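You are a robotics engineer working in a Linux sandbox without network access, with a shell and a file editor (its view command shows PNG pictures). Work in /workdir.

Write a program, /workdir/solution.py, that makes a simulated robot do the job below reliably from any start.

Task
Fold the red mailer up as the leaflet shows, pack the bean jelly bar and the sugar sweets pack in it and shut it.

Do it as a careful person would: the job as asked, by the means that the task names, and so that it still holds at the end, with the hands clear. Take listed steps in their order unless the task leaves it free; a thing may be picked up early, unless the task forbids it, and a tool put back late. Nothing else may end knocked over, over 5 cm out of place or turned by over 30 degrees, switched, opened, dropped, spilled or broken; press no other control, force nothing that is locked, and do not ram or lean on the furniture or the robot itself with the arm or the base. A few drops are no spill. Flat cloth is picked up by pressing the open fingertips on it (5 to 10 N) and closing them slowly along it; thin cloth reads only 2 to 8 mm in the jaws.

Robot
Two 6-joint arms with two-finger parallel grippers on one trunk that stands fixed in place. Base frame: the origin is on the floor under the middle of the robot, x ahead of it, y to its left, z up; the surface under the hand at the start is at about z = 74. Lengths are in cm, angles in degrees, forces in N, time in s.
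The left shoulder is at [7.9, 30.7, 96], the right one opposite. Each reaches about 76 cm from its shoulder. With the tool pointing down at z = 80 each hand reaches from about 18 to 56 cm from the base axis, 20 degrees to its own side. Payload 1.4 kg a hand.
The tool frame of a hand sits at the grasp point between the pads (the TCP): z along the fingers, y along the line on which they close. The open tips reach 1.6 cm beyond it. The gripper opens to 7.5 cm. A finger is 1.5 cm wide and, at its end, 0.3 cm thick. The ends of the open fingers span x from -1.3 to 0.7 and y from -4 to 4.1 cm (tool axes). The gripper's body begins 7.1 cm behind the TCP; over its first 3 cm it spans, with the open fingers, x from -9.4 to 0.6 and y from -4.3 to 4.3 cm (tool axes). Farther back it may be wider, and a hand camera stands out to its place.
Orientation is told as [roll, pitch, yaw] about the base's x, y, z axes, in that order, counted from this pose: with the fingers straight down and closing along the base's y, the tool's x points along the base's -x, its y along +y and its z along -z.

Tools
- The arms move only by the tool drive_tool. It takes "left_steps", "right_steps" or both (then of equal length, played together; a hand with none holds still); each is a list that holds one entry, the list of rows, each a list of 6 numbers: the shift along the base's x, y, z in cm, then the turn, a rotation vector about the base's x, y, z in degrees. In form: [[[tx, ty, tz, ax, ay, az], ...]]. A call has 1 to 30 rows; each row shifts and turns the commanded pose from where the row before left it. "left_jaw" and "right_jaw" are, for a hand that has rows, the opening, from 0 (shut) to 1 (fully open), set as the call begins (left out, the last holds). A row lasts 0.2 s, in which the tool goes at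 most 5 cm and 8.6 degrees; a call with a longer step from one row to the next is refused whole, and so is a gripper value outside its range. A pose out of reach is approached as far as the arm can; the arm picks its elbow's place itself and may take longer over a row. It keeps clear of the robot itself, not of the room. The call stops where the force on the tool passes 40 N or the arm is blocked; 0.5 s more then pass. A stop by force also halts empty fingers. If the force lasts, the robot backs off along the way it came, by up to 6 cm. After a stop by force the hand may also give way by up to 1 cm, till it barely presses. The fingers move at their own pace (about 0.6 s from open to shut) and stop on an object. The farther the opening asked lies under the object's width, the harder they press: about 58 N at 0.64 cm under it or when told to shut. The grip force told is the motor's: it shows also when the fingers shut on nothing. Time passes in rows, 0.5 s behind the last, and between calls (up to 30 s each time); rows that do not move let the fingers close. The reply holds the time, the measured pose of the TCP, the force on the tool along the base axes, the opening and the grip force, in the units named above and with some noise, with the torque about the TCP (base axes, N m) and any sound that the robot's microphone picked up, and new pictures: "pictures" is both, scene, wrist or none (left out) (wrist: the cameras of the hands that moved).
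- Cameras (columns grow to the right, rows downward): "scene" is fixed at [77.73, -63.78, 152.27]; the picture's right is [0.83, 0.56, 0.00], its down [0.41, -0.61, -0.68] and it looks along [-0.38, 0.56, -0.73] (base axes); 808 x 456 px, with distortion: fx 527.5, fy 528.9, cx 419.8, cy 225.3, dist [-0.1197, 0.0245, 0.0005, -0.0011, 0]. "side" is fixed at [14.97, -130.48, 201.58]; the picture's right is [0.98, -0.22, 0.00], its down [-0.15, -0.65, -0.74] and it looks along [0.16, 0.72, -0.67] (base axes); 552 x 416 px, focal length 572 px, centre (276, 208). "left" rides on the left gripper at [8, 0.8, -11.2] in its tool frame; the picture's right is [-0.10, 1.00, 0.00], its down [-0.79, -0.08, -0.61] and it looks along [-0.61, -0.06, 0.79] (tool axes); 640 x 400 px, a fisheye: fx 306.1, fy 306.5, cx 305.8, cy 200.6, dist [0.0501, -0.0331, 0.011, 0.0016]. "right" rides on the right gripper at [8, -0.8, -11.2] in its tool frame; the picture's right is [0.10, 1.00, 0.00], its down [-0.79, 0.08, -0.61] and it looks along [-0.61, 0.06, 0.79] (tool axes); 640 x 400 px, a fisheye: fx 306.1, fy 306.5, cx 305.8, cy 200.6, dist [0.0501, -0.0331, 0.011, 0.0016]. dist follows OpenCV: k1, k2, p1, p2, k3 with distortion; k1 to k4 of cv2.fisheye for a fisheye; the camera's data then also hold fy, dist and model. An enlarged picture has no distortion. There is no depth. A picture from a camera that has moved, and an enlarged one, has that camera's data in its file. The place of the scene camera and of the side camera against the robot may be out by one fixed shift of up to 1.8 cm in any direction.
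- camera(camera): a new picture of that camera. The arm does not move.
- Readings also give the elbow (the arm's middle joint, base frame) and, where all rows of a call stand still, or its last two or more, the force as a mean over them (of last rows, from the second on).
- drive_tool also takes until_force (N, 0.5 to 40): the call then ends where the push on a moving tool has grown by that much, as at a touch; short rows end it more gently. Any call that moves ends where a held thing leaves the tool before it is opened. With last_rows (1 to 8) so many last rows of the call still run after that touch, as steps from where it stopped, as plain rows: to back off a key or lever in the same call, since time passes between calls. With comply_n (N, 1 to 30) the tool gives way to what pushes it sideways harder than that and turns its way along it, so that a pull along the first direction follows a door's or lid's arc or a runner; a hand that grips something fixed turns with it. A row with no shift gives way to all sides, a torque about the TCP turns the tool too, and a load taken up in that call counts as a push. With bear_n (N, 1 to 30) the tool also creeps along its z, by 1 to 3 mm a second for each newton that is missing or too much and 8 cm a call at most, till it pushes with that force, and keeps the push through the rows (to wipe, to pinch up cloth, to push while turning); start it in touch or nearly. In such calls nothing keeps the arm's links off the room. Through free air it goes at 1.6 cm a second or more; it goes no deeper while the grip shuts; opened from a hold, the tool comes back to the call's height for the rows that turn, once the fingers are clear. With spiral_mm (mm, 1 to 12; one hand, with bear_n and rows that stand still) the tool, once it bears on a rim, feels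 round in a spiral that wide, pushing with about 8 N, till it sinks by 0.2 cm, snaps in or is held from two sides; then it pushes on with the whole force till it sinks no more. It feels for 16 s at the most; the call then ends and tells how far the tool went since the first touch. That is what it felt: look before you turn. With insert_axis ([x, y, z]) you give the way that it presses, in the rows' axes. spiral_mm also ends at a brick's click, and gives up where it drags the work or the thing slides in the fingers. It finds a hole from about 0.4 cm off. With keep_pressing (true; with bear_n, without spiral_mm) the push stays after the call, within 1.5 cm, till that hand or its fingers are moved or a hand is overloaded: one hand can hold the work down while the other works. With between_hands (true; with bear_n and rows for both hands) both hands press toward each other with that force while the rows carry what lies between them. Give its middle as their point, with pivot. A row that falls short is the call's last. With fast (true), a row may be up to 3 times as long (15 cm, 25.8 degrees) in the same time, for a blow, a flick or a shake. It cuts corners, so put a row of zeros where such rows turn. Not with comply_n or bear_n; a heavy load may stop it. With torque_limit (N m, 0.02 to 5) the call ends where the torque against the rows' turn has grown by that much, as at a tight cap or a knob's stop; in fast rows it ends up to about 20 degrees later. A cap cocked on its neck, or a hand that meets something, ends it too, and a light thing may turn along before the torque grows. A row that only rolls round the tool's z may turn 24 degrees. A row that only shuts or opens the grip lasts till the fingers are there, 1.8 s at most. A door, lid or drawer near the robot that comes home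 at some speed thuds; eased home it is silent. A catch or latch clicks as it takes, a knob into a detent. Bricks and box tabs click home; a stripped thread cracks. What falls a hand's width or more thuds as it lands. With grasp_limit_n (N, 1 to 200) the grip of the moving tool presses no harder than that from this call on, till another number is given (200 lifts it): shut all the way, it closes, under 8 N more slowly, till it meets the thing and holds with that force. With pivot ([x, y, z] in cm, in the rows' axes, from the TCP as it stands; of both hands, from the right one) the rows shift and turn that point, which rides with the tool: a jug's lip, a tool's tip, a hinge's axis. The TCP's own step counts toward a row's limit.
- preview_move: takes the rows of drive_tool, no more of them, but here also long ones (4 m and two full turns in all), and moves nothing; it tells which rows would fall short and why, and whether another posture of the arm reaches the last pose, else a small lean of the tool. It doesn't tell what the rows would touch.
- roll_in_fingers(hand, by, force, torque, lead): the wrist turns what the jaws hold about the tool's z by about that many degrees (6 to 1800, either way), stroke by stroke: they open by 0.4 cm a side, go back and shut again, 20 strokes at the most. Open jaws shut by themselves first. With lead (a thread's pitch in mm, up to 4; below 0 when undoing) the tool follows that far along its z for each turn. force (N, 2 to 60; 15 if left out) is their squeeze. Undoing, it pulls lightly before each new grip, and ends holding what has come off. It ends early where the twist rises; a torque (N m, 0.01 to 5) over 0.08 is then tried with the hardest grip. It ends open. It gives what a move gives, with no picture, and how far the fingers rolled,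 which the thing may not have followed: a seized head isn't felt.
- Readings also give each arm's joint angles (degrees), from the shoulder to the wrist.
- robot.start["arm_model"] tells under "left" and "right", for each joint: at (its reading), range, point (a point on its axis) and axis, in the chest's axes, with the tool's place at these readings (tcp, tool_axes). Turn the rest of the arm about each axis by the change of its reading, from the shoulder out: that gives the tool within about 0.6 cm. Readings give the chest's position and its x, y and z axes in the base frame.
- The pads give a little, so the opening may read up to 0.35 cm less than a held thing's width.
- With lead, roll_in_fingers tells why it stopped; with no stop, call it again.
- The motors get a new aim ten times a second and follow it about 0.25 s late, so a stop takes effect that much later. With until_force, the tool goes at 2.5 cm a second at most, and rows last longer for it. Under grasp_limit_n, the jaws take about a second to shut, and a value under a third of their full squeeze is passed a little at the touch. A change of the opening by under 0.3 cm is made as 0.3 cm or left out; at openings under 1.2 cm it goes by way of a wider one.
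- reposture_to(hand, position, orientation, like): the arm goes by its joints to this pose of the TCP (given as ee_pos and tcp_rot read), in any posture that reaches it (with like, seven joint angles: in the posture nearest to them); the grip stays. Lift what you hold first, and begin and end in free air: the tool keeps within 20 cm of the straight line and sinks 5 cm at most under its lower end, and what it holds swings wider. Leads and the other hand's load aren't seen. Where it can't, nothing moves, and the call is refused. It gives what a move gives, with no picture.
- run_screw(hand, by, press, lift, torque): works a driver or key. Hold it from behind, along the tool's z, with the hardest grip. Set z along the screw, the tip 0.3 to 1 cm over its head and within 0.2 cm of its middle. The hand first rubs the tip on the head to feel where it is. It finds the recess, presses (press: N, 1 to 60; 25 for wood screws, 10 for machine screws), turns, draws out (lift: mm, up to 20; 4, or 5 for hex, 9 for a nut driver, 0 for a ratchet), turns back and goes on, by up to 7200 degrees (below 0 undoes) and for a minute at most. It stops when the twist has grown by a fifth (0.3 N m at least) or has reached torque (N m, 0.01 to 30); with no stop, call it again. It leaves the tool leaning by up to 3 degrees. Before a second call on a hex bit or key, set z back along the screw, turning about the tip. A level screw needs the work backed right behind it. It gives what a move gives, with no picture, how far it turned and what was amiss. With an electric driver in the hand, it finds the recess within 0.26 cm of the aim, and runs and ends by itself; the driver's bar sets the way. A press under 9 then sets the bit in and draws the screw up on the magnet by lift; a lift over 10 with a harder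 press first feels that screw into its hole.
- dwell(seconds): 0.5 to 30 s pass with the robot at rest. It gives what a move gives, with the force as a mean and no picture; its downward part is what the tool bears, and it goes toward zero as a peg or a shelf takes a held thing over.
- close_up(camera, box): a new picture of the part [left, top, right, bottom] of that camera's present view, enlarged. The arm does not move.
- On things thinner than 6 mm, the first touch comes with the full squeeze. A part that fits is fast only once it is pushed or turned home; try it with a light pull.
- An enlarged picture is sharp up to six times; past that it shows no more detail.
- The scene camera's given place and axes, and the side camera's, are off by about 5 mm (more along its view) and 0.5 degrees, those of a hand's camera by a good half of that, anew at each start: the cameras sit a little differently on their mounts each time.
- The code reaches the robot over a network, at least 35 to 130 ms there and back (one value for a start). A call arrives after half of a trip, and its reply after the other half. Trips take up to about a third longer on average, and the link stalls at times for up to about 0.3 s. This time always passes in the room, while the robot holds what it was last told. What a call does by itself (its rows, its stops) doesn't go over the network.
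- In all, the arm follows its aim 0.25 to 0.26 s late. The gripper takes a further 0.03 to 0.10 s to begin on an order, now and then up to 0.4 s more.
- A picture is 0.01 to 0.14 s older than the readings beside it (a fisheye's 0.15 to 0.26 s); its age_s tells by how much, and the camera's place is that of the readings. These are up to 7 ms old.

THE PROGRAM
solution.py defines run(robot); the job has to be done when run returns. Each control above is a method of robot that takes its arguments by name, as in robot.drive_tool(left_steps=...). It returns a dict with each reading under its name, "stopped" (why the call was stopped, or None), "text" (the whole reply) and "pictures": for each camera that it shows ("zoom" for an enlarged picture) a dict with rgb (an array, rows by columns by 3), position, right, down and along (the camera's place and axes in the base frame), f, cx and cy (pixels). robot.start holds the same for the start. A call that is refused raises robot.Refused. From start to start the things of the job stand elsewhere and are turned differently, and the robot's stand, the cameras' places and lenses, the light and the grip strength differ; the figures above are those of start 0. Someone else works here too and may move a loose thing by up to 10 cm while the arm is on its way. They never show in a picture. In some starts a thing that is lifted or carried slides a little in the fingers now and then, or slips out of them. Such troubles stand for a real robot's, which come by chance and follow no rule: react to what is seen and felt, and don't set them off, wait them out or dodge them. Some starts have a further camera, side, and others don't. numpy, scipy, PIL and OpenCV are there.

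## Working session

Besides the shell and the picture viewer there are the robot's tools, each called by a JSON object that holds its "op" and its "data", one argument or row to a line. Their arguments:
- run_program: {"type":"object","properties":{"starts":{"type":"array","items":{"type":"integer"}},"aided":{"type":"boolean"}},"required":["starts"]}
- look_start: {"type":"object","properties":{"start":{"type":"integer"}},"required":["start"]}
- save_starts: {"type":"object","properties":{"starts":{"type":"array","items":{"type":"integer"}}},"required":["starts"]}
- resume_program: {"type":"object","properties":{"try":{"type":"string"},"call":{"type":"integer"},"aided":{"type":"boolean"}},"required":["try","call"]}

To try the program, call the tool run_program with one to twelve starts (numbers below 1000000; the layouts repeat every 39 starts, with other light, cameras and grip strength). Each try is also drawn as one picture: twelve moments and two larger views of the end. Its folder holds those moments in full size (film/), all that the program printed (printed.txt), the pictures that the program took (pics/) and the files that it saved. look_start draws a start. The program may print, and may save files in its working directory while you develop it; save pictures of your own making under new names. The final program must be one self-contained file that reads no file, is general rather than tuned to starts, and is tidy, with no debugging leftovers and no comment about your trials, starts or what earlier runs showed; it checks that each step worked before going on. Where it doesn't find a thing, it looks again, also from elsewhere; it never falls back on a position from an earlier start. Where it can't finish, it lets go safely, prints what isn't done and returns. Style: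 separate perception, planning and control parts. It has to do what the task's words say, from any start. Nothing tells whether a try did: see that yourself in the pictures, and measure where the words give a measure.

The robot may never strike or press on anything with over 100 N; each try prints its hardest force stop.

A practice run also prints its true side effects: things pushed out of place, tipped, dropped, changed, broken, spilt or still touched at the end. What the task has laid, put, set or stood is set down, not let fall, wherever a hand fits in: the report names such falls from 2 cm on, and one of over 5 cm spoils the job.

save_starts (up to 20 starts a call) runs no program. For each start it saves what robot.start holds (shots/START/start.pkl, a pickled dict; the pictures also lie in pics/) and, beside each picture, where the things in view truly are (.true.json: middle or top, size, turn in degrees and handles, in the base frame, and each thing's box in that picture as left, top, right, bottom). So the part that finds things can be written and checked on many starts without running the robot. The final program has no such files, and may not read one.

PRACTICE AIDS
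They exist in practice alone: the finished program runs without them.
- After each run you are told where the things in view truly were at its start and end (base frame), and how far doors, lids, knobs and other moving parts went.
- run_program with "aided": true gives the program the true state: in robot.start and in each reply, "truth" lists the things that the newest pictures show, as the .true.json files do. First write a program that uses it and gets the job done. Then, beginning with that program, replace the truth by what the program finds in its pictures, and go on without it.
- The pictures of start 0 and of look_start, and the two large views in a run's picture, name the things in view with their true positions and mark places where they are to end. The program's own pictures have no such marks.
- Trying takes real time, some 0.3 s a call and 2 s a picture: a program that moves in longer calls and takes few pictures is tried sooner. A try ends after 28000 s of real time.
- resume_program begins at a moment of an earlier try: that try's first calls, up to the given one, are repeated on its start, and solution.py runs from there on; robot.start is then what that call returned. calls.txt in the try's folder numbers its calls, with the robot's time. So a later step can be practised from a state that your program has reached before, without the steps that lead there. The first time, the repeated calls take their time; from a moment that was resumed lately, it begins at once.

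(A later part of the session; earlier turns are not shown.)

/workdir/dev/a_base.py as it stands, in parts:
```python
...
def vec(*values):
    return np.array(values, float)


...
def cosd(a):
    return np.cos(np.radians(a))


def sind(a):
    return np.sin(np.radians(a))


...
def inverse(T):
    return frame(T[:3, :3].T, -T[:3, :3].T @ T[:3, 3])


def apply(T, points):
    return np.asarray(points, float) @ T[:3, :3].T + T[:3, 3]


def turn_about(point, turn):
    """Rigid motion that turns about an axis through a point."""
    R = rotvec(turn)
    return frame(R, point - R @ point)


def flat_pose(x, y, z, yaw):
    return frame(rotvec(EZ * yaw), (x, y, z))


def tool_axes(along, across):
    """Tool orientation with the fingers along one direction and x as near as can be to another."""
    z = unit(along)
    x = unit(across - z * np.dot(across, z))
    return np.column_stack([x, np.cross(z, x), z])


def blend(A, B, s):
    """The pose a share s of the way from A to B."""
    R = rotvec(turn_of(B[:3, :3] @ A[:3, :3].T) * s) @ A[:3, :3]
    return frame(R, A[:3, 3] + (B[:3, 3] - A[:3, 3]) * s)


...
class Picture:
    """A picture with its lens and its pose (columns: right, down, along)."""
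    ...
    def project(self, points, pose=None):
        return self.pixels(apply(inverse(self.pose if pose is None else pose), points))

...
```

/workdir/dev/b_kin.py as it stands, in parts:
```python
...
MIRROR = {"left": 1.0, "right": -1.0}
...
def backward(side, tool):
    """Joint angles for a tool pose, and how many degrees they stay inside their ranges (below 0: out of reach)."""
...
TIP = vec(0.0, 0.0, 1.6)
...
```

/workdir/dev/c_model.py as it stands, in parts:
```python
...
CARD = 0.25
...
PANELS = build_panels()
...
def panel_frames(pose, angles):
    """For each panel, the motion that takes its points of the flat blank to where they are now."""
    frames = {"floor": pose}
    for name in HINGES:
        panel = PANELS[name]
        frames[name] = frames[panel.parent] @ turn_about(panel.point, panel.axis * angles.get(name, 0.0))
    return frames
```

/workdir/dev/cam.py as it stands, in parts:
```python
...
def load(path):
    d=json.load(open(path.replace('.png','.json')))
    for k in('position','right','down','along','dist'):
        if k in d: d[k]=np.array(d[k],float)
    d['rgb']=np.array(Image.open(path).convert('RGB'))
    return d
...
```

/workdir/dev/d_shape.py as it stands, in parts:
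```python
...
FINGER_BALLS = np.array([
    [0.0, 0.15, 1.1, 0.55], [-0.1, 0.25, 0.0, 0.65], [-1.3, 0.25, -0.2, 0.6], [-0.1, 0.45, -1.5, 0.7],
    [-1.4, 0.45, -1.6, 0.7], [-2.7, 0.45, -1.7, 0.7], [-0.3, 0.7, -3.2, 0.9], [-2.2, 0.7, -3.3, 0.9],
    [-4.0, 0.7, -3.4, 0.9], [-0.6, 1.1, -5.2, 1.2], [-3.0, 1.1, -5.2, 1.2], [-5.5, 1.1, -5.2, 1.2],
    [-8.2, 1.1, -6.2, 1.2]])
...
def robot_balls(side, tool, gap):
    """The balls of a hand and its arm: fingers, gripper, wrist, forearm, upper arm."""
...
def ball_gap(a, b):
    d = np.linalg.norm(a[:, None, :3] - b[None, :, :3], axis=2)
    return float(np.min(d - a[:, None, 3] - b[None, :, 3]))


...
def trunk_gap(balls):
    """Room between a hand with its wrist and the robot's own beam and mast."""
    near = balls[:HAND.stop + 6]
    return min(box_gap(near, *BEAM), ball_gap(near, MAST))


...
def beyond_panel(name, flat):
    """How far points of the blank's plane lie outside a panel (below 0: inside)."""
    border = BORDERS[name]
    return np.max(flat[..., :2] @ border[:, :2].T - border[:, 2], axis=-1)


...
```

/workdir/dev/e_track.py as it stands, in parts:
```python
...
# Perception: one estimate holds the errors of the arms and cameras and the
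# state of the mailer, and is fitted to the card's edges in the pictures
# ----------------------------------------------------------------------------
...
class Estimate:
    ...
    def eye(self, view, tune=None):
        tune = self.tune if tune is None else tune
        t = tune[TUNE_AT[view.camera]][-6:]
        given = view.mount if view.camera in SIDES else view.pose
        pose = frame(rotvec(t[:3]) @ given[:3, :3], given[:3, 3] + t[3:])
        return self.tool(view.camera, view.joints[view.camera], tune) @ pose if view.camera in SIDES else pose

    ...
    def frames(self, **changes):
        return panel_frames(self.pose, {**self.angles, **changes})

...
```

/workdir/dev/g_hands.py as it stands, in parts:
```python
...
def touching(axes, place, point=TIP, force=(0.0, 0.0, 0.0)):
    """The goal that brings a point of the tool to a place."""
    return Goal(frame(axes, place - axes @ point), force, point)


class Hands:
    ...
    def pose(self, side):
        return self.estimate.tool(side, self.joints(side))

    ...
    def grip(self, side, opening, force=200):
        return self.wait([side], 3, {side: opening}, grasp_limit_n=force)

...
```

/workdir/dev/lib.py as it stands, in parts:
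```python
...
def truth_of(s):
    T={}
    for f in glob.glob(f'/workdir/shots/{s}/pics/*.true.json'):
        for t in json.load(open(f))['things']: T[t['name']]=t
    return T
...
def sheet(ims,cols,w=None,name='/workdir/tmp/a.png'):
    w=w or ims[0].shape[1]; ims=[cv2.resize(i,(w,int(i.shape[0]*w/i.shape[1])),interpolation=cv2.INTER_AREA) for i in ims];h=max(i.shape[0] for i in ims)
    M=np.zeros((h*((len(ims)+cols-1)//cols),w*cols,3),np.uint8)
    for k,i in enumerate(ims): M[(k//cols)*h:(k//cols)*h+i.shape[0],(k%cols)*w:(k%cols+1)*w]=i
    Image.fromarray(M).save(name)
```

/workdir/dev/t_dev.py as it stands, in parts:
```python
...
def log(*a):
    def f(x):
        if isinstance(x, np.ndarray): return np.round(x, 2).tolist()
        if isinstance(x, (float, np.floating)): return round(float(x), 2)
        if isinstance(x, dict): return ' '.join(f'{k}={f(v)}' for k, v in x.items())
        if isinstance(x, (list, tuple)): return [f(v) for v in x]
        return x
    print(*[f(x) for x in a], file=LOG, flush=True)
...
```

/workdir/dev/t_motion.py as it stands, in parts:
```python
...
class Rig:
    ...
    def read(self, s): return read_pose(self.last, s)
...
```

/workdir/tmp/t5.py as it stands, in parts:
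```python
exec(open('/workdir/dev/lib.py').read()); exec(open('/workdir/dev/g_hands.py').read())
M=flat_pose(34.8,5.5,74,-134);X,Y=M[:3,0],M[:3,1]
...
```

```bash
cd /workdir; python3 - <<'E'
exec(open('dev/lib.py').read())
T=truth_of(0)
for n,t in T.items():
    if 'wall' in n or 'ear' in n or 'wing' in n: continue
    print(n,{k:v for k,v in t.items() if k!='name'})
import collections
print(collections.Counter(n for s in range(39) for n in truth_of(s) if 'red mailer' not in n))
E
ls tmp; ls runs/017*; head -5 runs/017*/calls.txt
```

```text
red mailer {'centre': [33.7, -12.4, 74.1], 'size': [21.6, 13.3, 0.3], 'yaw': -80.0, 'tilt': 0, 'foot_top_z': [74.0, 74.3], 'box': [-13, 110, 81, 216]}
bean jelly bar {'centre': [48.9, 19.3, 74.9], 'size': [14.0, 4.5, 1.9], 'yaw': 72.0, 'tilt': 0, 'foot_top_z': [74.0, 75.9], 'box': [150, 208, 243, 250]}
red mailer inside {'top': [34.1, -12.3, 74.3], 'size': [17.2, 10.6], 'yaw': -80.0}
sugar sweets pack {'centre': [55.3, -33.0, 74.9], 'size': [11.0, 5.2, 1.8], 'yaw': 94.0, 'tilt': 0, 'foot_top_z': [74.0, 75.8], 'box': [15, 247, 53, 276]}
Counter({'bean jelly bar': 39, 'sugar sweets pack': 39})
a.png
cal.py
cal2.py
dry.py
fr.py
geo.py
grip.py
kin.py
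log.txt
m0.png
m1.png
meta.pkl
obs.pkl
outline.py
q.py
rect.png
rect.py
stiff.py
stiff2.py
stiff3.py
t1.py
t2.py
t3.py
t4.py
t5.py
tab.py
calls.txt
film
film.png
log.txt
meta.pkl
pics
printed.txt
solution.py
1 2.5 s drive_tool
2 4.8 s drive_tool
3 4.9 s camera
4 8.3 s drive_tool
5 8.4 s camera
```

```bash
cd /workdir; cat > tmp/top.py <<'E'
exec(open('/workdir/dev/lib.py').read())
a,b=int(sys.argv[1]),int(sys.argv[2]); ims=[]
S=2.6
ys,xs=np.meshgrid(np.arange(55,-55,-1/S),np.arange(95,0,-1/S))
P=np.stack([xs,ys,xs*0+74],-1)
def uv(p): return np.round(np.stack([(55-p[...,1])*S,(95-p[...,0])*S],-1)).astype(np.int32)
for s in range(a,b):
    st=pickle.load(open(f'/workdir/shots/{s}/start.pkl','rb'))
    c='side' if 'side' in st['pictures'] and len(sys.argv)>3 else 'scene'
    pic=Picture(st['pictures'][c]);u=pic.project(P).astype(np.float32)
    im=cv2.remap(pic.rgb,u[...,0],u[...,1],cv2.INTER_LINEAR)
    M=flat_pose(34,0,74,-90)
    for p in PANELS.values(): cv2.polylines(im,[uv(apply(M,np.c_[p.outline,np.zeros(len(p.outline))]))],True,(0,255,0),1)
    cv2.putText(im,f'{s} {pic.pose[0,3]:.0f},{pic.pose[1,3]:.0f}',(2,14),0,.5,(0,255,255),1)
    ims.append(im)
sheet(ims,5)
E
python3 tmp/top.py 0 20
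```

```text
(no output)
```

View /workdir/tmp/a.png

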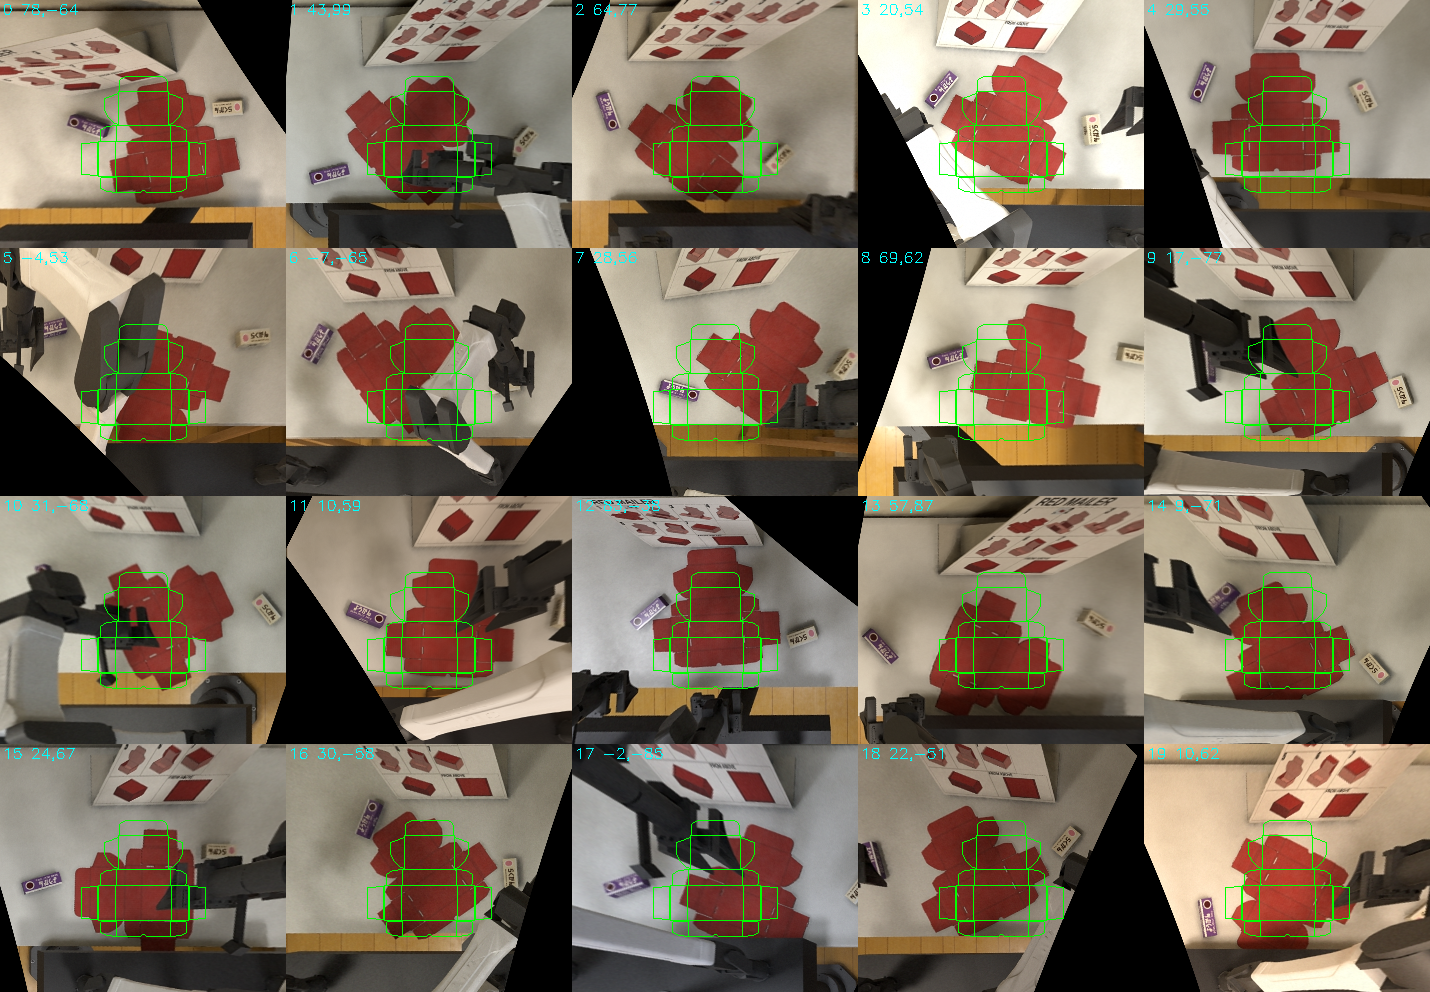

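```bash
cd /workdir; python3 tmp/top.py 20 39
```

```text
(no output)
```

View /workdir/tmp/a.png

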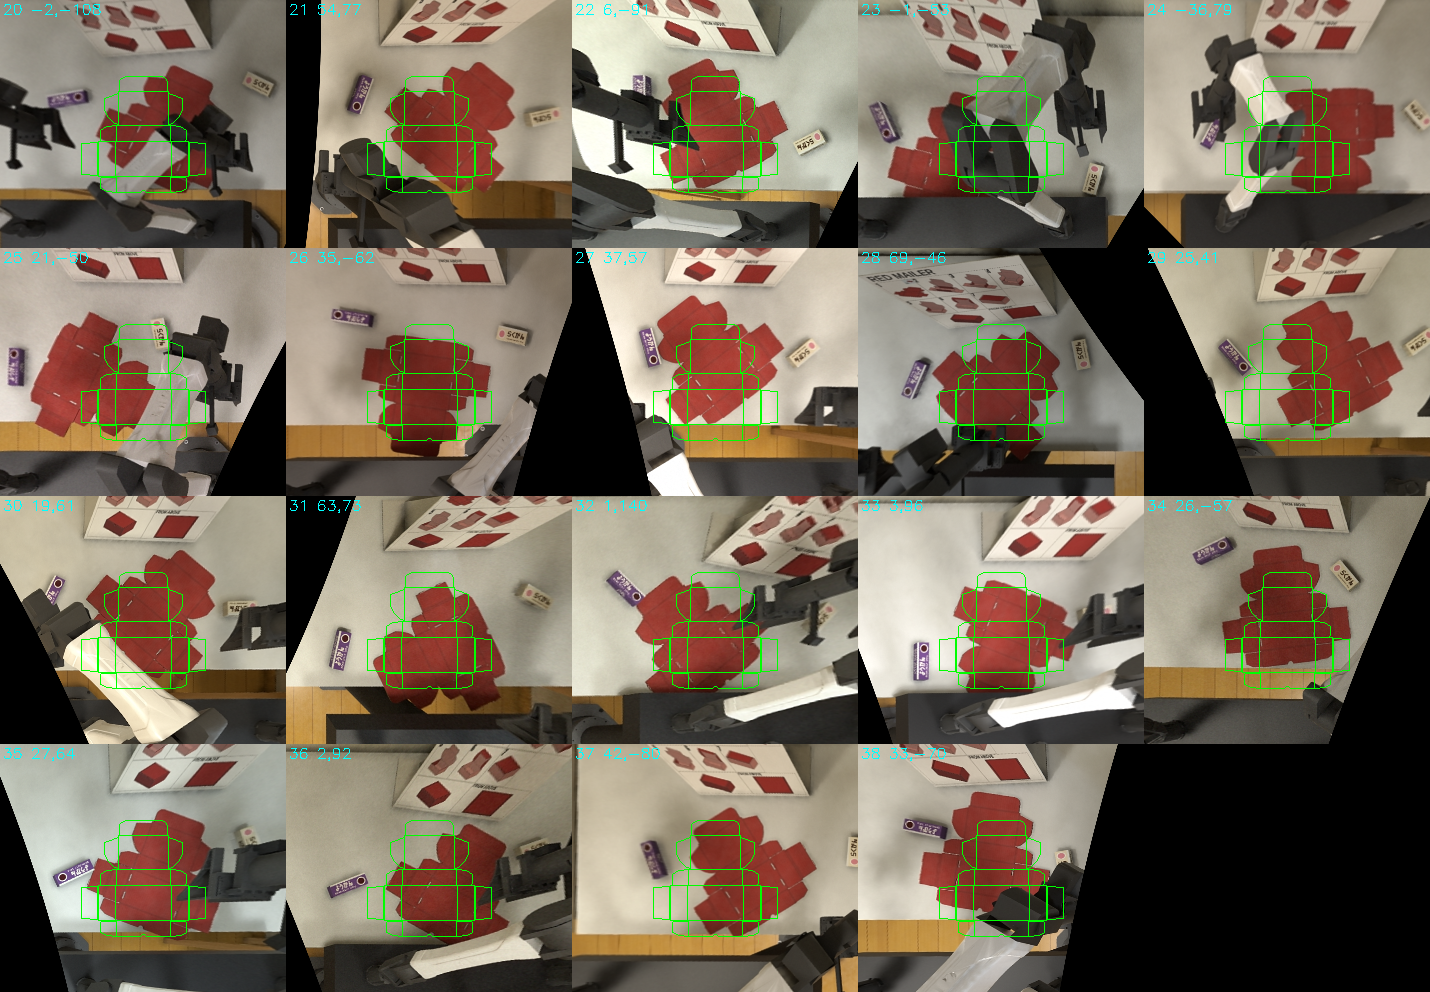

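```bash
cd /workdir; cat > dev/chk.py <<'E'
exec(open('/workdir/dev/lib.py').read())
exec(compile(open('/workdir/dev/g_hands.py').read(),'g','exec'))
from scipy.optimize import minimize
NF=len(FINGER_BALLS)
def mpose(x,y,h): return flat_pose(x,y,74,h-90)
def measure(tools,frames,touch={},grip={}):
    """tools: side->(pose,gap); touch: side->panels that tips may touch; grip: side->panels between the fingers"""
    out={};B={}
    for s,(T,g) in tools.items():
        b=B[s]=robot_balls(s,T,g);k=s[0]
        out[k+'slack']=(backward(s,T)[1]/8,'')
        out[k+'trunk']=(trunk_gap(b),'')
        tips=np.zeros(len(b),bool);tips[[0,1,2,NF,NF+1,NF+2]]=True
        fing=np.zeros(len(b),bool);fing[:2*NF]=True
        depth=np.ones(len(b));depth[:2*NF]=np.tile(np.clip((1.6-FINGER_BALLS[:,2])/8,.3,1),2)
        out[k+'table']=(np.min(((b[:,2]-b[:,3]-74)/depth)[~tips]),'')
        best=(99,'')
        for n in PANELS:
            use=~fing if n in grip.get(s,()) else ~tips if n in touch.get(s,()) else np.ones(len(b),bool)
            local=apply(inverse(frames[n]),b[use,:3])
            d=(np.hypot(np.maximum(beyond_panel(n,local),0),local[:,2]-CARD/2)-b[use,3]-CARD/2)/depth[use]
            if d.min()<best[0]: best=(d.min(),f'{n}:{np.flatnonzero(use)[d.argmin()]}')
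        out[k+'card']=best
    if len(B)==2: out['hands']=(ball_gap(B['left'],B['right'])/2,'')
    return out
def worst(ms):
    return {k:min(((m[k][0],m[k][1],i) for i,m in enumerate(ms) if k in m)) for k in {k for m in ms for k in m}}
def show(tag,ms):
    w=worst(ms);print(tag,' '.join(f'{k}={v[0]:.1f}'+(f'({v[1]}@{v[2]})' if v[0]<2 else '') for k,v in sorted(w.items()) if v[0]<6))
def score(ms):
    v=np.array([x[0] for m in ms for x in m.values()]);return -np.log(np.sum(np.exp(-2.5*np.minimum(v,8))))/2.5
def opt(f,x0,scale,n=300):
    x0=np.array(x0,float);scale=np.array(scale,float)
    r=minimize(lambda u:-score(f(x0+u*scale))+.01*u@u,np.zeros(len(x0)),method='Nelder-Mead',options=dict(maxfev=n,initial_simplex=np.vstack([np.zeros(len(x0)),np.eye(len(x0))])))
    x=x0+r.x*scale;print('opt',x,round(-r.fun,2));return x
class Stage:
    def __init__(self,pose,side):
        self.s=-MIRROR[side];self.M=pose[:3,:3]@np.diag([self.s,1,1]);self.o=pose[:3,3]
    def goal(self,place,along,across,point=TIP):
        R=tool_axes(self.M@np.array(along,float),self.M@np.array(across,float))
        return touching(R,self.o+self.M@np.array(place,float),np.array(point)*[1,self.s,1]).pose
def rolled(along,roll):
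    """across for a tool: 0 = camera to the front (-y), 90 = camera to +x"""
    return vec(sind(roll),-cosd(roll),0)
E
cat > tmp/c1.py <<'E'
exec(open('/workdir/dev/chk.py').read())
def op1(p,cs=(33,38),h=25,y0=0):
    hx,ax,ay,roll,px,pl=p;ms=[]
    for cx in cs:
        M=mpose(cx,y0,h);L=Stage(M,'left');R=Stage(M,'right')
        H=L.goal((hx,12.0,CARD),(-ax,-ay,-1),rolled(0,roll))
        for a in (0,30,60,90,112):
            P=PANELS['back'];Mf=M@turn_about(P.point,-P.axis*a);fr=panel_frames(Mf,dict(back=a,front=min(a,21)/3))
            r=19.6 if a<50 else 18
            lean=8 if a<50 else max(8,a-75) ;lean=8 if a<50 else (30 if a<80 else 112-a+0)
            tip=(px,6.65-r*cosd(a),r*sind(a))
            T=R.goal(tip,(-pl,sind(lean),-cosd(lean)),(1,0,0),(0,3.75,1.6))
            ms.append(measure({'left':(H,0),'right':(T,7.5)},fr,{'left':['back','lid'],'right':[]},{'right':['front','floor']}))
    return ms
for h in (0,15,30,45):
  for roll in (90,-90):
    x=opt(lambda p:op1(p,h=h),[5,.8,.5,roll,5,.2],[1,.3,.2,20,1,.15],150);show(f'h{h}',op1(x,h=h))
E
time python3 tmp/c1.py
```

```text
opt [ 3.34  1.04  0.33 78.37  5.21  0.78] -0.96
h0 hands=4.4 lcard=-0.2(front_earL:51@4) lslack=0.4(@5) ltable=2.1 rcard=3.5 rslack=-0.3(@9) rtable=3.5 rtrunk=3.7
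opt [  5.81   0.58   0.38 -90.17   5.77   0.92] -0.68
h0 hands=4.2 lcard=0.2(outerL:28@4) lslack=0.8(@5) ltable=1.5(@0) rcard=2.7 rslack=0.3(@9) rtable=2.3 rtrunk=3.7
opt [ 5.21  0.77  0.66 47.11  4.91  1.09] -3.43
h15 hands=4.7 lcard=-0.9(innerL:46@4) lslack=-0.9(@5) ltable=3.5 rcard=2.2 rslack=-3.0(@9) rtable=0.9(@0) rtrunk=5.5
opt [  4.78   0.66   0.49 -83.57   2.8    1.33] -3.3
h15 hands=2.7 lcard=0.8(lid:18@0) lslack=0.5(@0) ltable=0.5(@0) rcard=0.2(front_earR:46@0) rslack=-2.7(@9) rtable=-0.6(@0) rtrunk=5.3
opt [ 5.    0.8   0.5  90.06  2.82  0.68] -6.24
h30 hands=3.1 lcard=1.1(floor:26@4) lslack=5.7 ltable=3.3 rcard=4.3 rslack=-6.1(@9) rtable=4.5
opt [  5.     0.8    0.5  -87.85   2.82   0.68] -6.24
h30 hands=3.3 lcard=0.1(lid:18@0) lslack=-2.3(@0) ltable=-0.1(@0) rcard=4.3 rslack=-6.1(@9) rtable=4.5
opt [ 5.01  0.8   0.5  90.14  8.33 -0.54] -6.64
h45 hands=0.2(@4) lcard=0.8(front:51@4) ltable=3.3 rcard=1.4(front:37@2) rslack=-6.3(@9) rtable=1.6(@0) rtrunk=5.6
opt [  5.11   0.78   0.51 -77.94   8.31  -0.54] -6.64
h45 hands=1.3(@4) lcard=-0.1(lid:18@0) lslack=-3.1(@0) ltable=-0.6(@0) rcard=1.4(front:37@7) rslack=-6.3(@9) rtable=1.7(@0) rtrunk=5.6
real	0m28.047s
user	0m27.921s
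sys	0m0.095s
```

```bash
cd /workdir; cat > tmp/c1.py <<'E'
exec(open('/workdir/dev/chk.py').read())
def op1(p,cs=(33,38),h=25):
    hx,ax,ay,roll,px,pl,y0=p;ms=[]
    for cx in cs:
        M=mpose(cx,y0,h);L=Stage(M,'left');R=Stage(M,'right')
        H=L.goal((hx,12.0,CARD),(-ax,-ay,-1),rolled(0,roll))
        for a,lean,r in ((0,8,19.6),(40,8,19.6),(65,35,18),(90,45,18),(112,45,18),(90,0,15.8)):
            P=PANELS['back'];Mf=M@turn_about(P.point,-P.axis*a);fr=panel_frames(Mf,dict(back=a,front=min(a,21)/3*(lean>0)))
            tip=apply(inverse(M)@fr['front'],(px,6.65-r,0))
            T=R.goal(tip,(-pl,sind(lean),-cosd(lean)),(1,0,0),(0,3.75*(lean>0),1.6))
            ms.append(measure({'left':(H,0),'right':(T,7.5 if lean else 4)},fr,{'left':['back','lid'],'right':[]},{'right':['front','floor']}))
    return ms
for h in (0,15,30,45):
    x=opt(lambda p:op1(p,h=h),[5,.8,.5,90,5,.2,0],[1,.3,.2,20,1,.1,3],200);show(f'h{h}',op1(x,h=h))
E
time python3 tmp/c1.py
```

```text
opt [ 5.44  1.11  0.34 79.61  5.27  0.23  2.77] -0.32
h0 hands=5.2 lcard=0.2(outerL:26@4) lslack=0.9(@6) ltable=1.6(@0) rcard=4.0 rslack=1.6(@11) rtable=5.8 rtrunk=3.9
opt [ 7.32  0.95  0.56 81.07  4.95  0.4  -0.43] 0.92
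h15 hands=5.7 lcard=1.6(outerL:26@4) lslack=2.3 ltable=2.9 rcard=3.8 rslack=1.8(@11) rtable=5.5 rtrunk=4.4
opt [  7.53   0.7    0.67  79.1    5.8   -0.02 -11.75] 1.24
h30 hands=4.3 lcard=2.5 lslack=3.4 ltable=3.9 rcard=4.0 rslack=1.9(@11) rtable=5.9 rtrunk=5.1
opt [ 7.54  0.65  0.8  95.19  4.3  -0.17 -8.2 ] 1.14
h45 hands=2.8 lcard=3.0 lslack=5.4 ltable=3.8 rcard=2.7 rslack=1.9(@11) rtable=4.9 rtrunk=5.8
real	0m23.181s
user	0m23.040s
sys	0m0.042s
```

```bash
cd /workdir; cat >> tmp/c1.py <<'E'
E
python3 - <<'E'
s=open('/workdir/tmp/c1.py').read()
s=s[:s.index('for h in (0,15')]+'''
for h in (30,40):
    f=lambda p:op1([4,p[0],p[1],p[2],2.6,p[3],p[4]],cs=(34,41),h=h)
    x=opt(f,[.7,.67,85,.1,-6],[.3,.2,20,.1,3],150);show(f'h{h}',f(x))
    show('fixed',f([.7,.65,85,.15,-5]))
'''
exec(s)
E
```

```text
opt [  0.93   0.62  80.54  -0.04 -12.46] 0.89
h30 hands=2.7 lcard=1.8(front:52@4) lslack=2.3 ltable=3.2 rcard=3.7 rslack=1.4(@11) rtable=5.8 rtrunk=4.6
fixed hands=2.8 lcard=2.2 lslack=1.3(@6) ltable=4.0 rcard=4.2 rslack=-0.7(@11) rtable=5.9 rtrunk=4.9
opt [  0.76   0.74  80.65  -0.14 -11.75] 1.2
h40 hands=2.3 lcard=2.9 lslack=3.3 ltable=3.7 rcard=2.9 rslack=1.7(@11) rtable=5.1 rtrunk=5.2
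fixed hands=2.8 lcard=2.2 lslack=4.5 ltable=4.0 rcard=4.2 rslack=-1.5(@11) rtable=5.9 rtrunk=5.8
```

```bash
cd /workdir; python3 - <<'E'
exec(open('dev/lib.py').read())
T=truth_of(0)
for n in ('red mailer back wall','red mailer right inner wall','red mailer front wall'): print(T[n])
print(list(T))
E
cat dev/e10.py | head -40
```

```text
def run(robot):
    g = Rig(robot); M = g.mailer(); X, Y = M[:3, 0], M[:3, 1]; Mi = inverse(M)
    RL = down(0, -20, 25, -70)[:3, :3]
    H = tip_pose(RL, apply(M, [-1, 0, CARD]))
    g.path({'left': shift(H, [0, 0, 7]), 'right': down(apply(M, [28, 0, 16]))}, joint=True, step=4, jaw={'left': 0, 'right': 0})
    localize(g, 'left', M)
    settle(g, 'left', shift(H, [0, 0, 0.6]))
    g.path({'left': [H, loaded(g, 'left', H, -22 * EZ)]}, step=.7, hold=3)
    s = 'right'
    for kind, lean in (('outer', 0), ('outer', 10), ('pad', 6), ('pad', 14), ('edge', 0), ('edge', -8), ('edges', 0)):
        M = g.mailer(); X, Y = M[:3, 0], M[:3, 1]; Mi = inverse(M)
        z = -cosd(lean) * EZ - sind(lean) * X
        R = tool_axes(z, -Y if kind in ('outer', 'pad') else -X)
        sy = np.sign(R[:, 1] @ X)
        loc = {'outer': vec(0, -.3 * sy, 1.6), 'pad': vec(0, 3.75 * sy, 1.6), 'edge': vec(.6, 0, 1.6), 'edges': vec(.6, 0, 1.6)}[kind]
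        def at(x, z): return tip_pose(R, apply(M, [x, 0, z]), loc)
        if kind == 'edge' and lean == 0: g.path({s: shift(g.aim(s), 3 * X + 4 * EZ)})
        g.path({s: at(26, 7)}, joint=True, step=4, jaw={s: 1 if kind in ('pad', 'edges') else 0})
        localize(g, s, M)
        for N, step in ((4.5, .5), (6.5, .5), (6.5, 1.5)):
            g.path({s: at(25.5, 2)})
            settle(g, s, at(25, 0.5), n=1)
            def L(x, z, n, f): return loaded(g, s, at(x, z), -n * X + f * EZ, loc)
            g.path({s: [L(25, 0, 0, -6), L(23.9, 0, 2, -6), L(23.9, 0, N + 1.5, -5)]}, step=.5, hold=1)
            p0 = apply(Mi, tip(g.pose(s), loc)); f0 = pushing(g, s) @ M[:3, :3]
            g.path({s: [L(23.9, 0, N, 1), L(23.8, 1.5, N, 2), L(23.4, 3, N, 2), L(22.9, 4.4, N, 2)]}, step=step, hold=2)
            g.zoom(apply(M, [14, 0, 5]), 40); a = g.angles()
            log(kind, lean, N, step, p0[::2], f0[::2], apply(Mi, tip(g.pose(s), loc))[::2], [a[k] for k in ('outerR', 'rimR', 'innerR')], g.T['red mailer']['centre'][:2])
            g.path({s: [at(25.5, 3.5)]}, step=1)
            if a['outerR'] + a['rimR'] > 36:
                g.path({s: [at(25.5, 9), at(21, 9), at(21, 0.3), at(22, 3)]}, step=1.5)Traceback (most recent call last):
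  File "<stdin>", line 3, in <module>
KeyError: 'red mailer back wall'
```

```bash
cd /workdir; python3 - <<'E'
exec(open('dev/lib.py').read())
T=truth_of(0)
for n in list(T)[1:3]: print(T[n])
print(list(T))
m=pickle.load(open(glob.glob('runs/017*/meta.pkl')[0],'rb'))
print(list(m[-1]['truth'])); print(m[-1]['truth'].get('red mailer back wall'))
E
```

```text
{'name': 'bean jelly bar', 'centre': [48.9, 19.3, 74.9], 'size': [14.0, 4.5, 1.9], 'yaw': 72.0, 'tilt': 0, 'foot_top_z': [74.0, 75.9], 'box': [150, 208, 243, 250]}
{'name': 'red mailer inside', 'top': [34.1, -12.3, 74.3], 'size': [17.2, 10.6], 'yaw': -80.0}
['red mailer', 'bean jelly bar', 'red mailer inside', 'sugar sweets pack', 'red mailer right inner wall', 'red mailer right front ear', 'red mailer right wall top', 'red mailer right outer wall', 'red mailer left inner wall', 'red mailer left wall top', 'red mailer right back ear', 'red mailer left outer wall', 'red mailer left back ear', 'red mailer front wall']
['red mailer', 'bean jelly bar', 'red mailer inside', 'sugar sweets pack', 'red mailer right back ear', 'red mailer right outer wall', 'red mailer right wall top', 'red mailer right inner wall', 'red mailer right lid wing', 'red mailer back wall', 'red mailer lid', 'red mailer right front ear', 'red mailer front wall', 'red mailer left front ear', 'red mailer left outer wall', 'red mailer tuck flap', 'red mailer left wall top', 'red mailer left inner wall', 'red mailer left back ear', 'red mailer left lid wing']
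{'name': 'red mailer back wall', 'centre': [43.6, -7.0, 74.2], 'moves': 'turns', 'axis': [-0.84, -0.55, 0.0], 'pivot': [41.9, -4.3, 74.1], 'now': 0.0, 'shut_open': [90.0, 0.0]}
```

```bash
cd /workdir; python3 - <<'E'
exec(open('dev/lib.py').read())
m=pickle.load(open(glob.glob('runs/017*/meta.pkl')[0],'rb'))
T=m[0]['truth'];t=T['red mailer'];M=flat_pose(*t['centre'][:2],74,t['yaw']);Mi=inverse(M)
for n,t in T.items():
    if 'now' in t: print(n[11:],apply(Mi,t['centre']),apply(Mi,t['pivot']),np.round(Mi[:3,:3]@t['axis'],1),t['shut_open'])
E
```

```text
right back ear [13.46  9.67  0.1 ] [10.5   9.86  0.1 ] [ 0. -1.  0.] [90.0, 0.0]
right outer wall [14.    0.04  0.1 ] [10.82  0.02  0.1 ] [ 0. -1.  0.] [90.0, 0.0]
right wall top [17.47  0.05  0.1 ] [17.11 -0.02  0.1 ] [ 0. -1.  0.] [90.0, 0.0]
right inner wall [20.93  0.06  0.1 ] [17.75  0.04  0.1 ] [ 0. -1.  0.] [90.0, 0.0]
right lid wing [12.01 19.66  0.1 ] [ 9.67 19.35  0.1 ] [ 0. -1.  0.] [90.0, 0.0]
back wall [-0.04  9.83  0.1 ] [-0.03  6.65  0.1 ] [1. 0. 0.] [90.0, 0.0]
lid [-0.01 19.45  0.1 ] [ 0.01 12.94  0.1 ] [1. 0. 0.] [90.0, 0.0]
right front ear [13.48 -9.64  0.1 ] [10.51 -9.87  0.1 ] [ 0. -1.  0.] [90.0, 0.0]
front wall [-0.03 -9.76  0.1 ] [ 0.03 -6.65  0.1 ] [-1. -0.  0.] [90.0, 0.0]
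left front ear [-13.46  -9.67   0.1 ] [-10.5   -9.86   0.1 ] [-0.  1.  0.] [90.0, 0.0]
left outer wall [-14.    -0.04   0.1 ] [-10.82  -0.02   0.1 ] [-0.  1.  0.] [90.0, 0.0]
tuck flap [-0.06 28.71  0.1 ] [-0.04 25.96  0.1 ] [1. 0. 0.] [90.0, 0.0]
left wall top [-17.47  -0.05   0.1 ] [-17.11   0.02   0.1 ] [-0.  1.  0.] [90.0, 0.0]
left inner wall [-20.93  -0.06   0.1 ] [-17.82   0.03   0.1 ] [-0.  1.  0.] [90.0, 0.0]
left back ear [-13.48   9.64   0.1 ] [-10.51   9.87   0.1 ] [-0.  1.  0.] [90.0, 0.0]
```

```bash
cd /workdir; cat > tmp/c2.py <<'E'
exec(open('/workdir/dev/chk.py').read())
def tilted(M,a): P=PANELS['back'];return M@turn_about(P.point,-P.axis*a)
def op2(p):
    gx,tilt,low=p;ms=[]
    for c0,c1 in ((34,34),(41,38)):
        M0=mpose(c0,-10,35);M1=mpose(c1,0,0)
        for M,a,f in ((M0,90,0),(blend(M0,M1,.5),70,0),(M1,low,0),(M1,25,55),(M1,0,112)):
            fr=panel_frames(tilted(M,a),dict(back=90,front=f))
            T=Stage(fr['front'],'right').goal((gx,-10.8,CARD/2),(-tilt,1,0),(1,0,0),(0,0,0))
            tools={'right':(T,.25)}
            if a==90: tools['left']=(Stage(M,'left').goal((4,12,CARD),(-.8,-.68,-1),(1,-.14,0)),0)
            ms.append(measure(tools,fr,{'left':['back','lid']},{'right':['front']}))
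    return ms
for t in (-.2,0,.2,.4): show(f'{t}',op2([4,t,50]))
# ears, sides: holder on the floor
def holder(M,side,p): return Stage(M,side).goal((p[0],p[1],CARD),(-p[2],p[3],-1),rolled(0,p[4]))
BALL=(0,0,1.15)
def ears(p,which):
    ms=[]
    for cx in (34,38):
        M=mpose(cx,0,0);H=holder(M,'left',(3,-1,.35,.35,0));R=Stage(M,'right')
        for k,a in enumerate((-12,0,35,70,108)):
            A=dict(back=90,front=90);A[which+'_earR']=max(a,0)
            if which=='front': A['back_earR']=88
            fr=panel_frames(M,A);s=1 if which=='back' else -1
            r=5.0;o=.6
            tip=(10.5+r*cosd(a)+o*sind(a),s*(6.65-r*sind(a)+o*cosd(a)),3.3)
            u=max(a,0)/108
            T=R.goal(tip,(-(p[0]+(p[1]-p[0])*u),p[2]+(p[3]-p[2])*u,-1),rolled(0,p[4]),BALL)
            ms.append(measure({'left':(H,0),'right':(T,0)},fr,{'left':['floor'],'right':[which+'_earR']}))
    return ms
for roll in (0,90,-90):
    x=opt(lambda p:ears(p,'back'),[.7,.7,-.4,.2,roll],[.2,.2,.2,.2,20],120);show('back',ears(x,'back'))
    x=opt(lambda p:ears(p,'front'),[.5,.5,.4,0,roll],[.2,.2,.2,.2,20],120);show('front',ears(x,'front'))
E
time python3 tmp/c2.py
```

```text
-0.2 hands=4.0 lcard=3.1 lslack=2.8 ltable=3.7 rcard=-2.8(tuck:49@9) rslack=0.9(@9)
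0 hands=4.5 lcard=3.1 lslack=2.8 ltable=3.7 rcard=-3.0(tuck:49@9) rslack=0.9(@5)
0.2 hands=5.1 lcard=3.1 lslack=2.8 ltable=3.7 rcard=-2.8(lid:48@9) rslack=0.3(@5)
0.4 hands=5.5 lcard=3.1 lslack=2.8 ltable=3.7 rcard=-3.0(lid:48@9) rslack=-0.5(@5)
opt [  0.85   0.86  -0.35   0.56 -38.82] -0.04
back lcard=1.0(lid:12@0) lslack=5.8 ltable=5.7 ltrunk=5.7 rcard=1.5(back_earR:16@1) rslack=1.7(@5) rtable=2.7
opt [ 0.56  0.65  0.14  0.37 -0.52] -0.2
front hands=5.8 lcard=1.0(lid:12@0) lslack=5.8 ltable=5.7 ltrunk=5.7 rcard=1.0(front_earR:17@0) rslack=3.1 rtrunk=0.7(@0)
opt [ 0.83  0.61 -0.54  0.36 88.22] -1.16
back hands=3.6 lcard=1.0(lid:12@0) lslack=5.8 ltable=5.7 ltrunk=5.7 rcard=-0.8(wingR:36@2) rslack=0.2(@5) rtable=5.9
opt [ 0.6   0.87  0.34  0.06 72.99] -0.07
front hands=4.9 lcard=1.0(lid:12@0) lslack=5.8 ltable=5.7 ltrunk=5.7 rcard=1.2(front_earR:16@1) rslack=1.4(@0) rtable=5.4 rtrunk=5.7
opt [  0.7    0.72  -0.41   0.46 -70.92] 0.01
back hands=5.6 lcard=1.0(lid:12@0) lslack=5.8 ltable=5.7 ltrunk=5.7 rcard=1.4(back_earR:16@1) rslack=1.9(@5) rtable=2.7
opt [  0.58   0.6    0.3    0.06 -74.16] -0.02
front hands=5.4 lcard=1.0(lid:12@0) lslack=5.8 ltable=5.7 ltrunk=5.7 rcard=1.2(front_earR:3@1) rslack=1.2(@0) rtable=4.4 rtrunk=4.3
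real	0m17.759s
user	0m17.710s
sys	0m0.057s
```

```bash
cd /workdir; python3 - <<'E'
s=open('/workdir/tmp/c2.py').read()
s=s[:s.index('for t in (-.2')]+'''
for t in (.5,.7,.9,1.1):
  for gx in (4,7): show(f'{t} {gx}',op2([gx,t,55]))
'''
exec(s)
E
```

```text
0.5 4 hands=5.5 lcard=3.1 lslack=2.8 ltable=3.7 rcard=-3.1(tuck:48@9) rslack=-1.0(@5)
0.5 7 lcard=3.1 lslack=2.8 ltable=3.7 rcard=-3.2(lid:48@9) rslack=-2.4(@5)
0.7 4 hands=5.5 lcard=3.1 lslack=2.8 ltable=3.7 rcard=-2.9(lid:48@9) rslack=-2.6(@5)
0.7 7 lcard=3.1 lslack=2.8 ltable=3.7 rcard=-3.1(wingR:48@9) rslack=-2.8(@5)
0.9 4 hands=5.5 lcard=3.1 lslack=2.8 ltable=3.7 rcard=-2.7(lid:48@9) rslack=-3.0(@5) rtable=4.5
0.9 7 lcard=3.1 lslack=2.8 ltable=3.7 rcard=-2.8(wingR:48@9) rslack=-3.3(@5) rtable=4.5
1.1 4 hands=5.5 lcard=3.1 lslack=2.8 ltable=3.7 rcard=-2.4(wingR:48@9) rslack=-3.4(@5) rtable=3.2
1.1 7 lcard=3.1 lslack=2.8 ltable=3.7 rcard=-2.5(wingR:48@9) rslack=-3.7(@5) rtable=3.2
```

```bash
cd /workdir; python3 - <<'E'
s=open('/workdir/tmp/c2.py').read()
s=s[:s.index('def op2')]+'''
def op2(p):
    gx,tilt,h1,y1=p;ms=[]
    for c0,c1 in ((34,34),(41,38)):
        M0=mpose(c0,-10,35);M1=mpose(c1,y1,h1)
        for M,a,f in ((M0,90,0),(blend(M0,M1,.5),70,0),(M1,52,0),(M1,25,55),(M1,0,113),(mpose(c1,0,0),0,90)):
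            fr=panel_frames(tilted(M,a),dict(back=90,front=f))
            T=Stage(fr['front'],'right').goal((gx,-10.8,CARD/2),(-tilt,1,0),(1,0,0),(0,0,0))
            tools={'right':(T,.25)}
            if a==90: tools['left']=(Stage(M,'left').goal((4,12,CARD),(-.8,-.68,-1),(1,-.14,0)),0)
            ms.append(measure(tools,fr,{'left':['back','lid']},{'right':['front']}))
    return ms
for h in (-25,-35,-45):
  for t in (-.4,-.2,0,.2):
    show(f'{h} {t}',op2([3,t,h,0]))
x=opt(op2,[3,0,-35,0],[1,.2,8,3],200);show('',op2(x))
'''
exec(s)
E
```

```text
-25 -0.4 hands=2.0 lcard=3.1 lslack=2.8 ltable=3.7 rcard=0.7(front:36@0) rslack=-2.3(@10) rtable=4.9
-25 -0.2 hands=3.6 lcard=3.1 lslack=2.8 ltable=3.7 rcard=-0.5(tuck:49@10) rslack=0.9(@10)
-25 0 hands=4.2 lcard=3.1 lslack=2.8 ltable=3.7 rcard=-0.9(tuck:49@10) rslack=0.9(@6)
-25 0.2 hands=4.9 lcard=3.1 lslack=2.8 ltable=3.7 rcard=-1.1(tuck:48@10) rslack=0.4(@6)
-35 -0.4 hands=2.0 lcard=3.1 lslack=2.8 ltable=3.7 rcard=0.7(front:36@8) rslack=-3.5(@8) rtable=4.9
-35 -0.2 hands=3.6 lcard=3.1 lslack=2.8 ltable=3.7 rcard=0.5(tuck:49@10) rslack=-0.2(@8)
-35 0 hands=4.2 lcard=3.1 lslack=2.8 ltable=3.7 rcard=0.1(tuck:49@10) rslack=0.9(@6)
-35 0.2 hands=4.9 lcard=3.1 lslack=2.8 ltable=3.7 rcard=-0.1(tuck:48@10) rslack=0.4(@6) rtrunk=5.8
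-45 -0.4 hands=2.0 lcard=3.1 lslack=2.8 ltable=3.7 rcard=0.7(front:36@0) rslack=-4.1(@2) rtable=4.9
-45 -0.2 hands=3.6 lcard=3.1 lslack=2.8 ltable=3.7 rcard=1.2(tuck:52@10) rslack=-3.0(@8)
-45 0 hands=4.2 lcard=3.1 lslack=2.8 ltable=3.7 rcard=1.0(tuck:49@10) rslack=0.8(@8)
-45 0.2 hands=4.9 lcard=3.1 lslack=2.8 ltable=3.7 rcard=0.8(tuck:41@10) rslack=0.4(@6) rtrunk=5.1
opt [  3.21   0.03 -47.77  -2.89] 0.4
 hands=4.4 lcard=3.1 lslack=2.8 ltable=3.7 rcard=1.0(tuck:49@10) rslack=0.8(@6)
```

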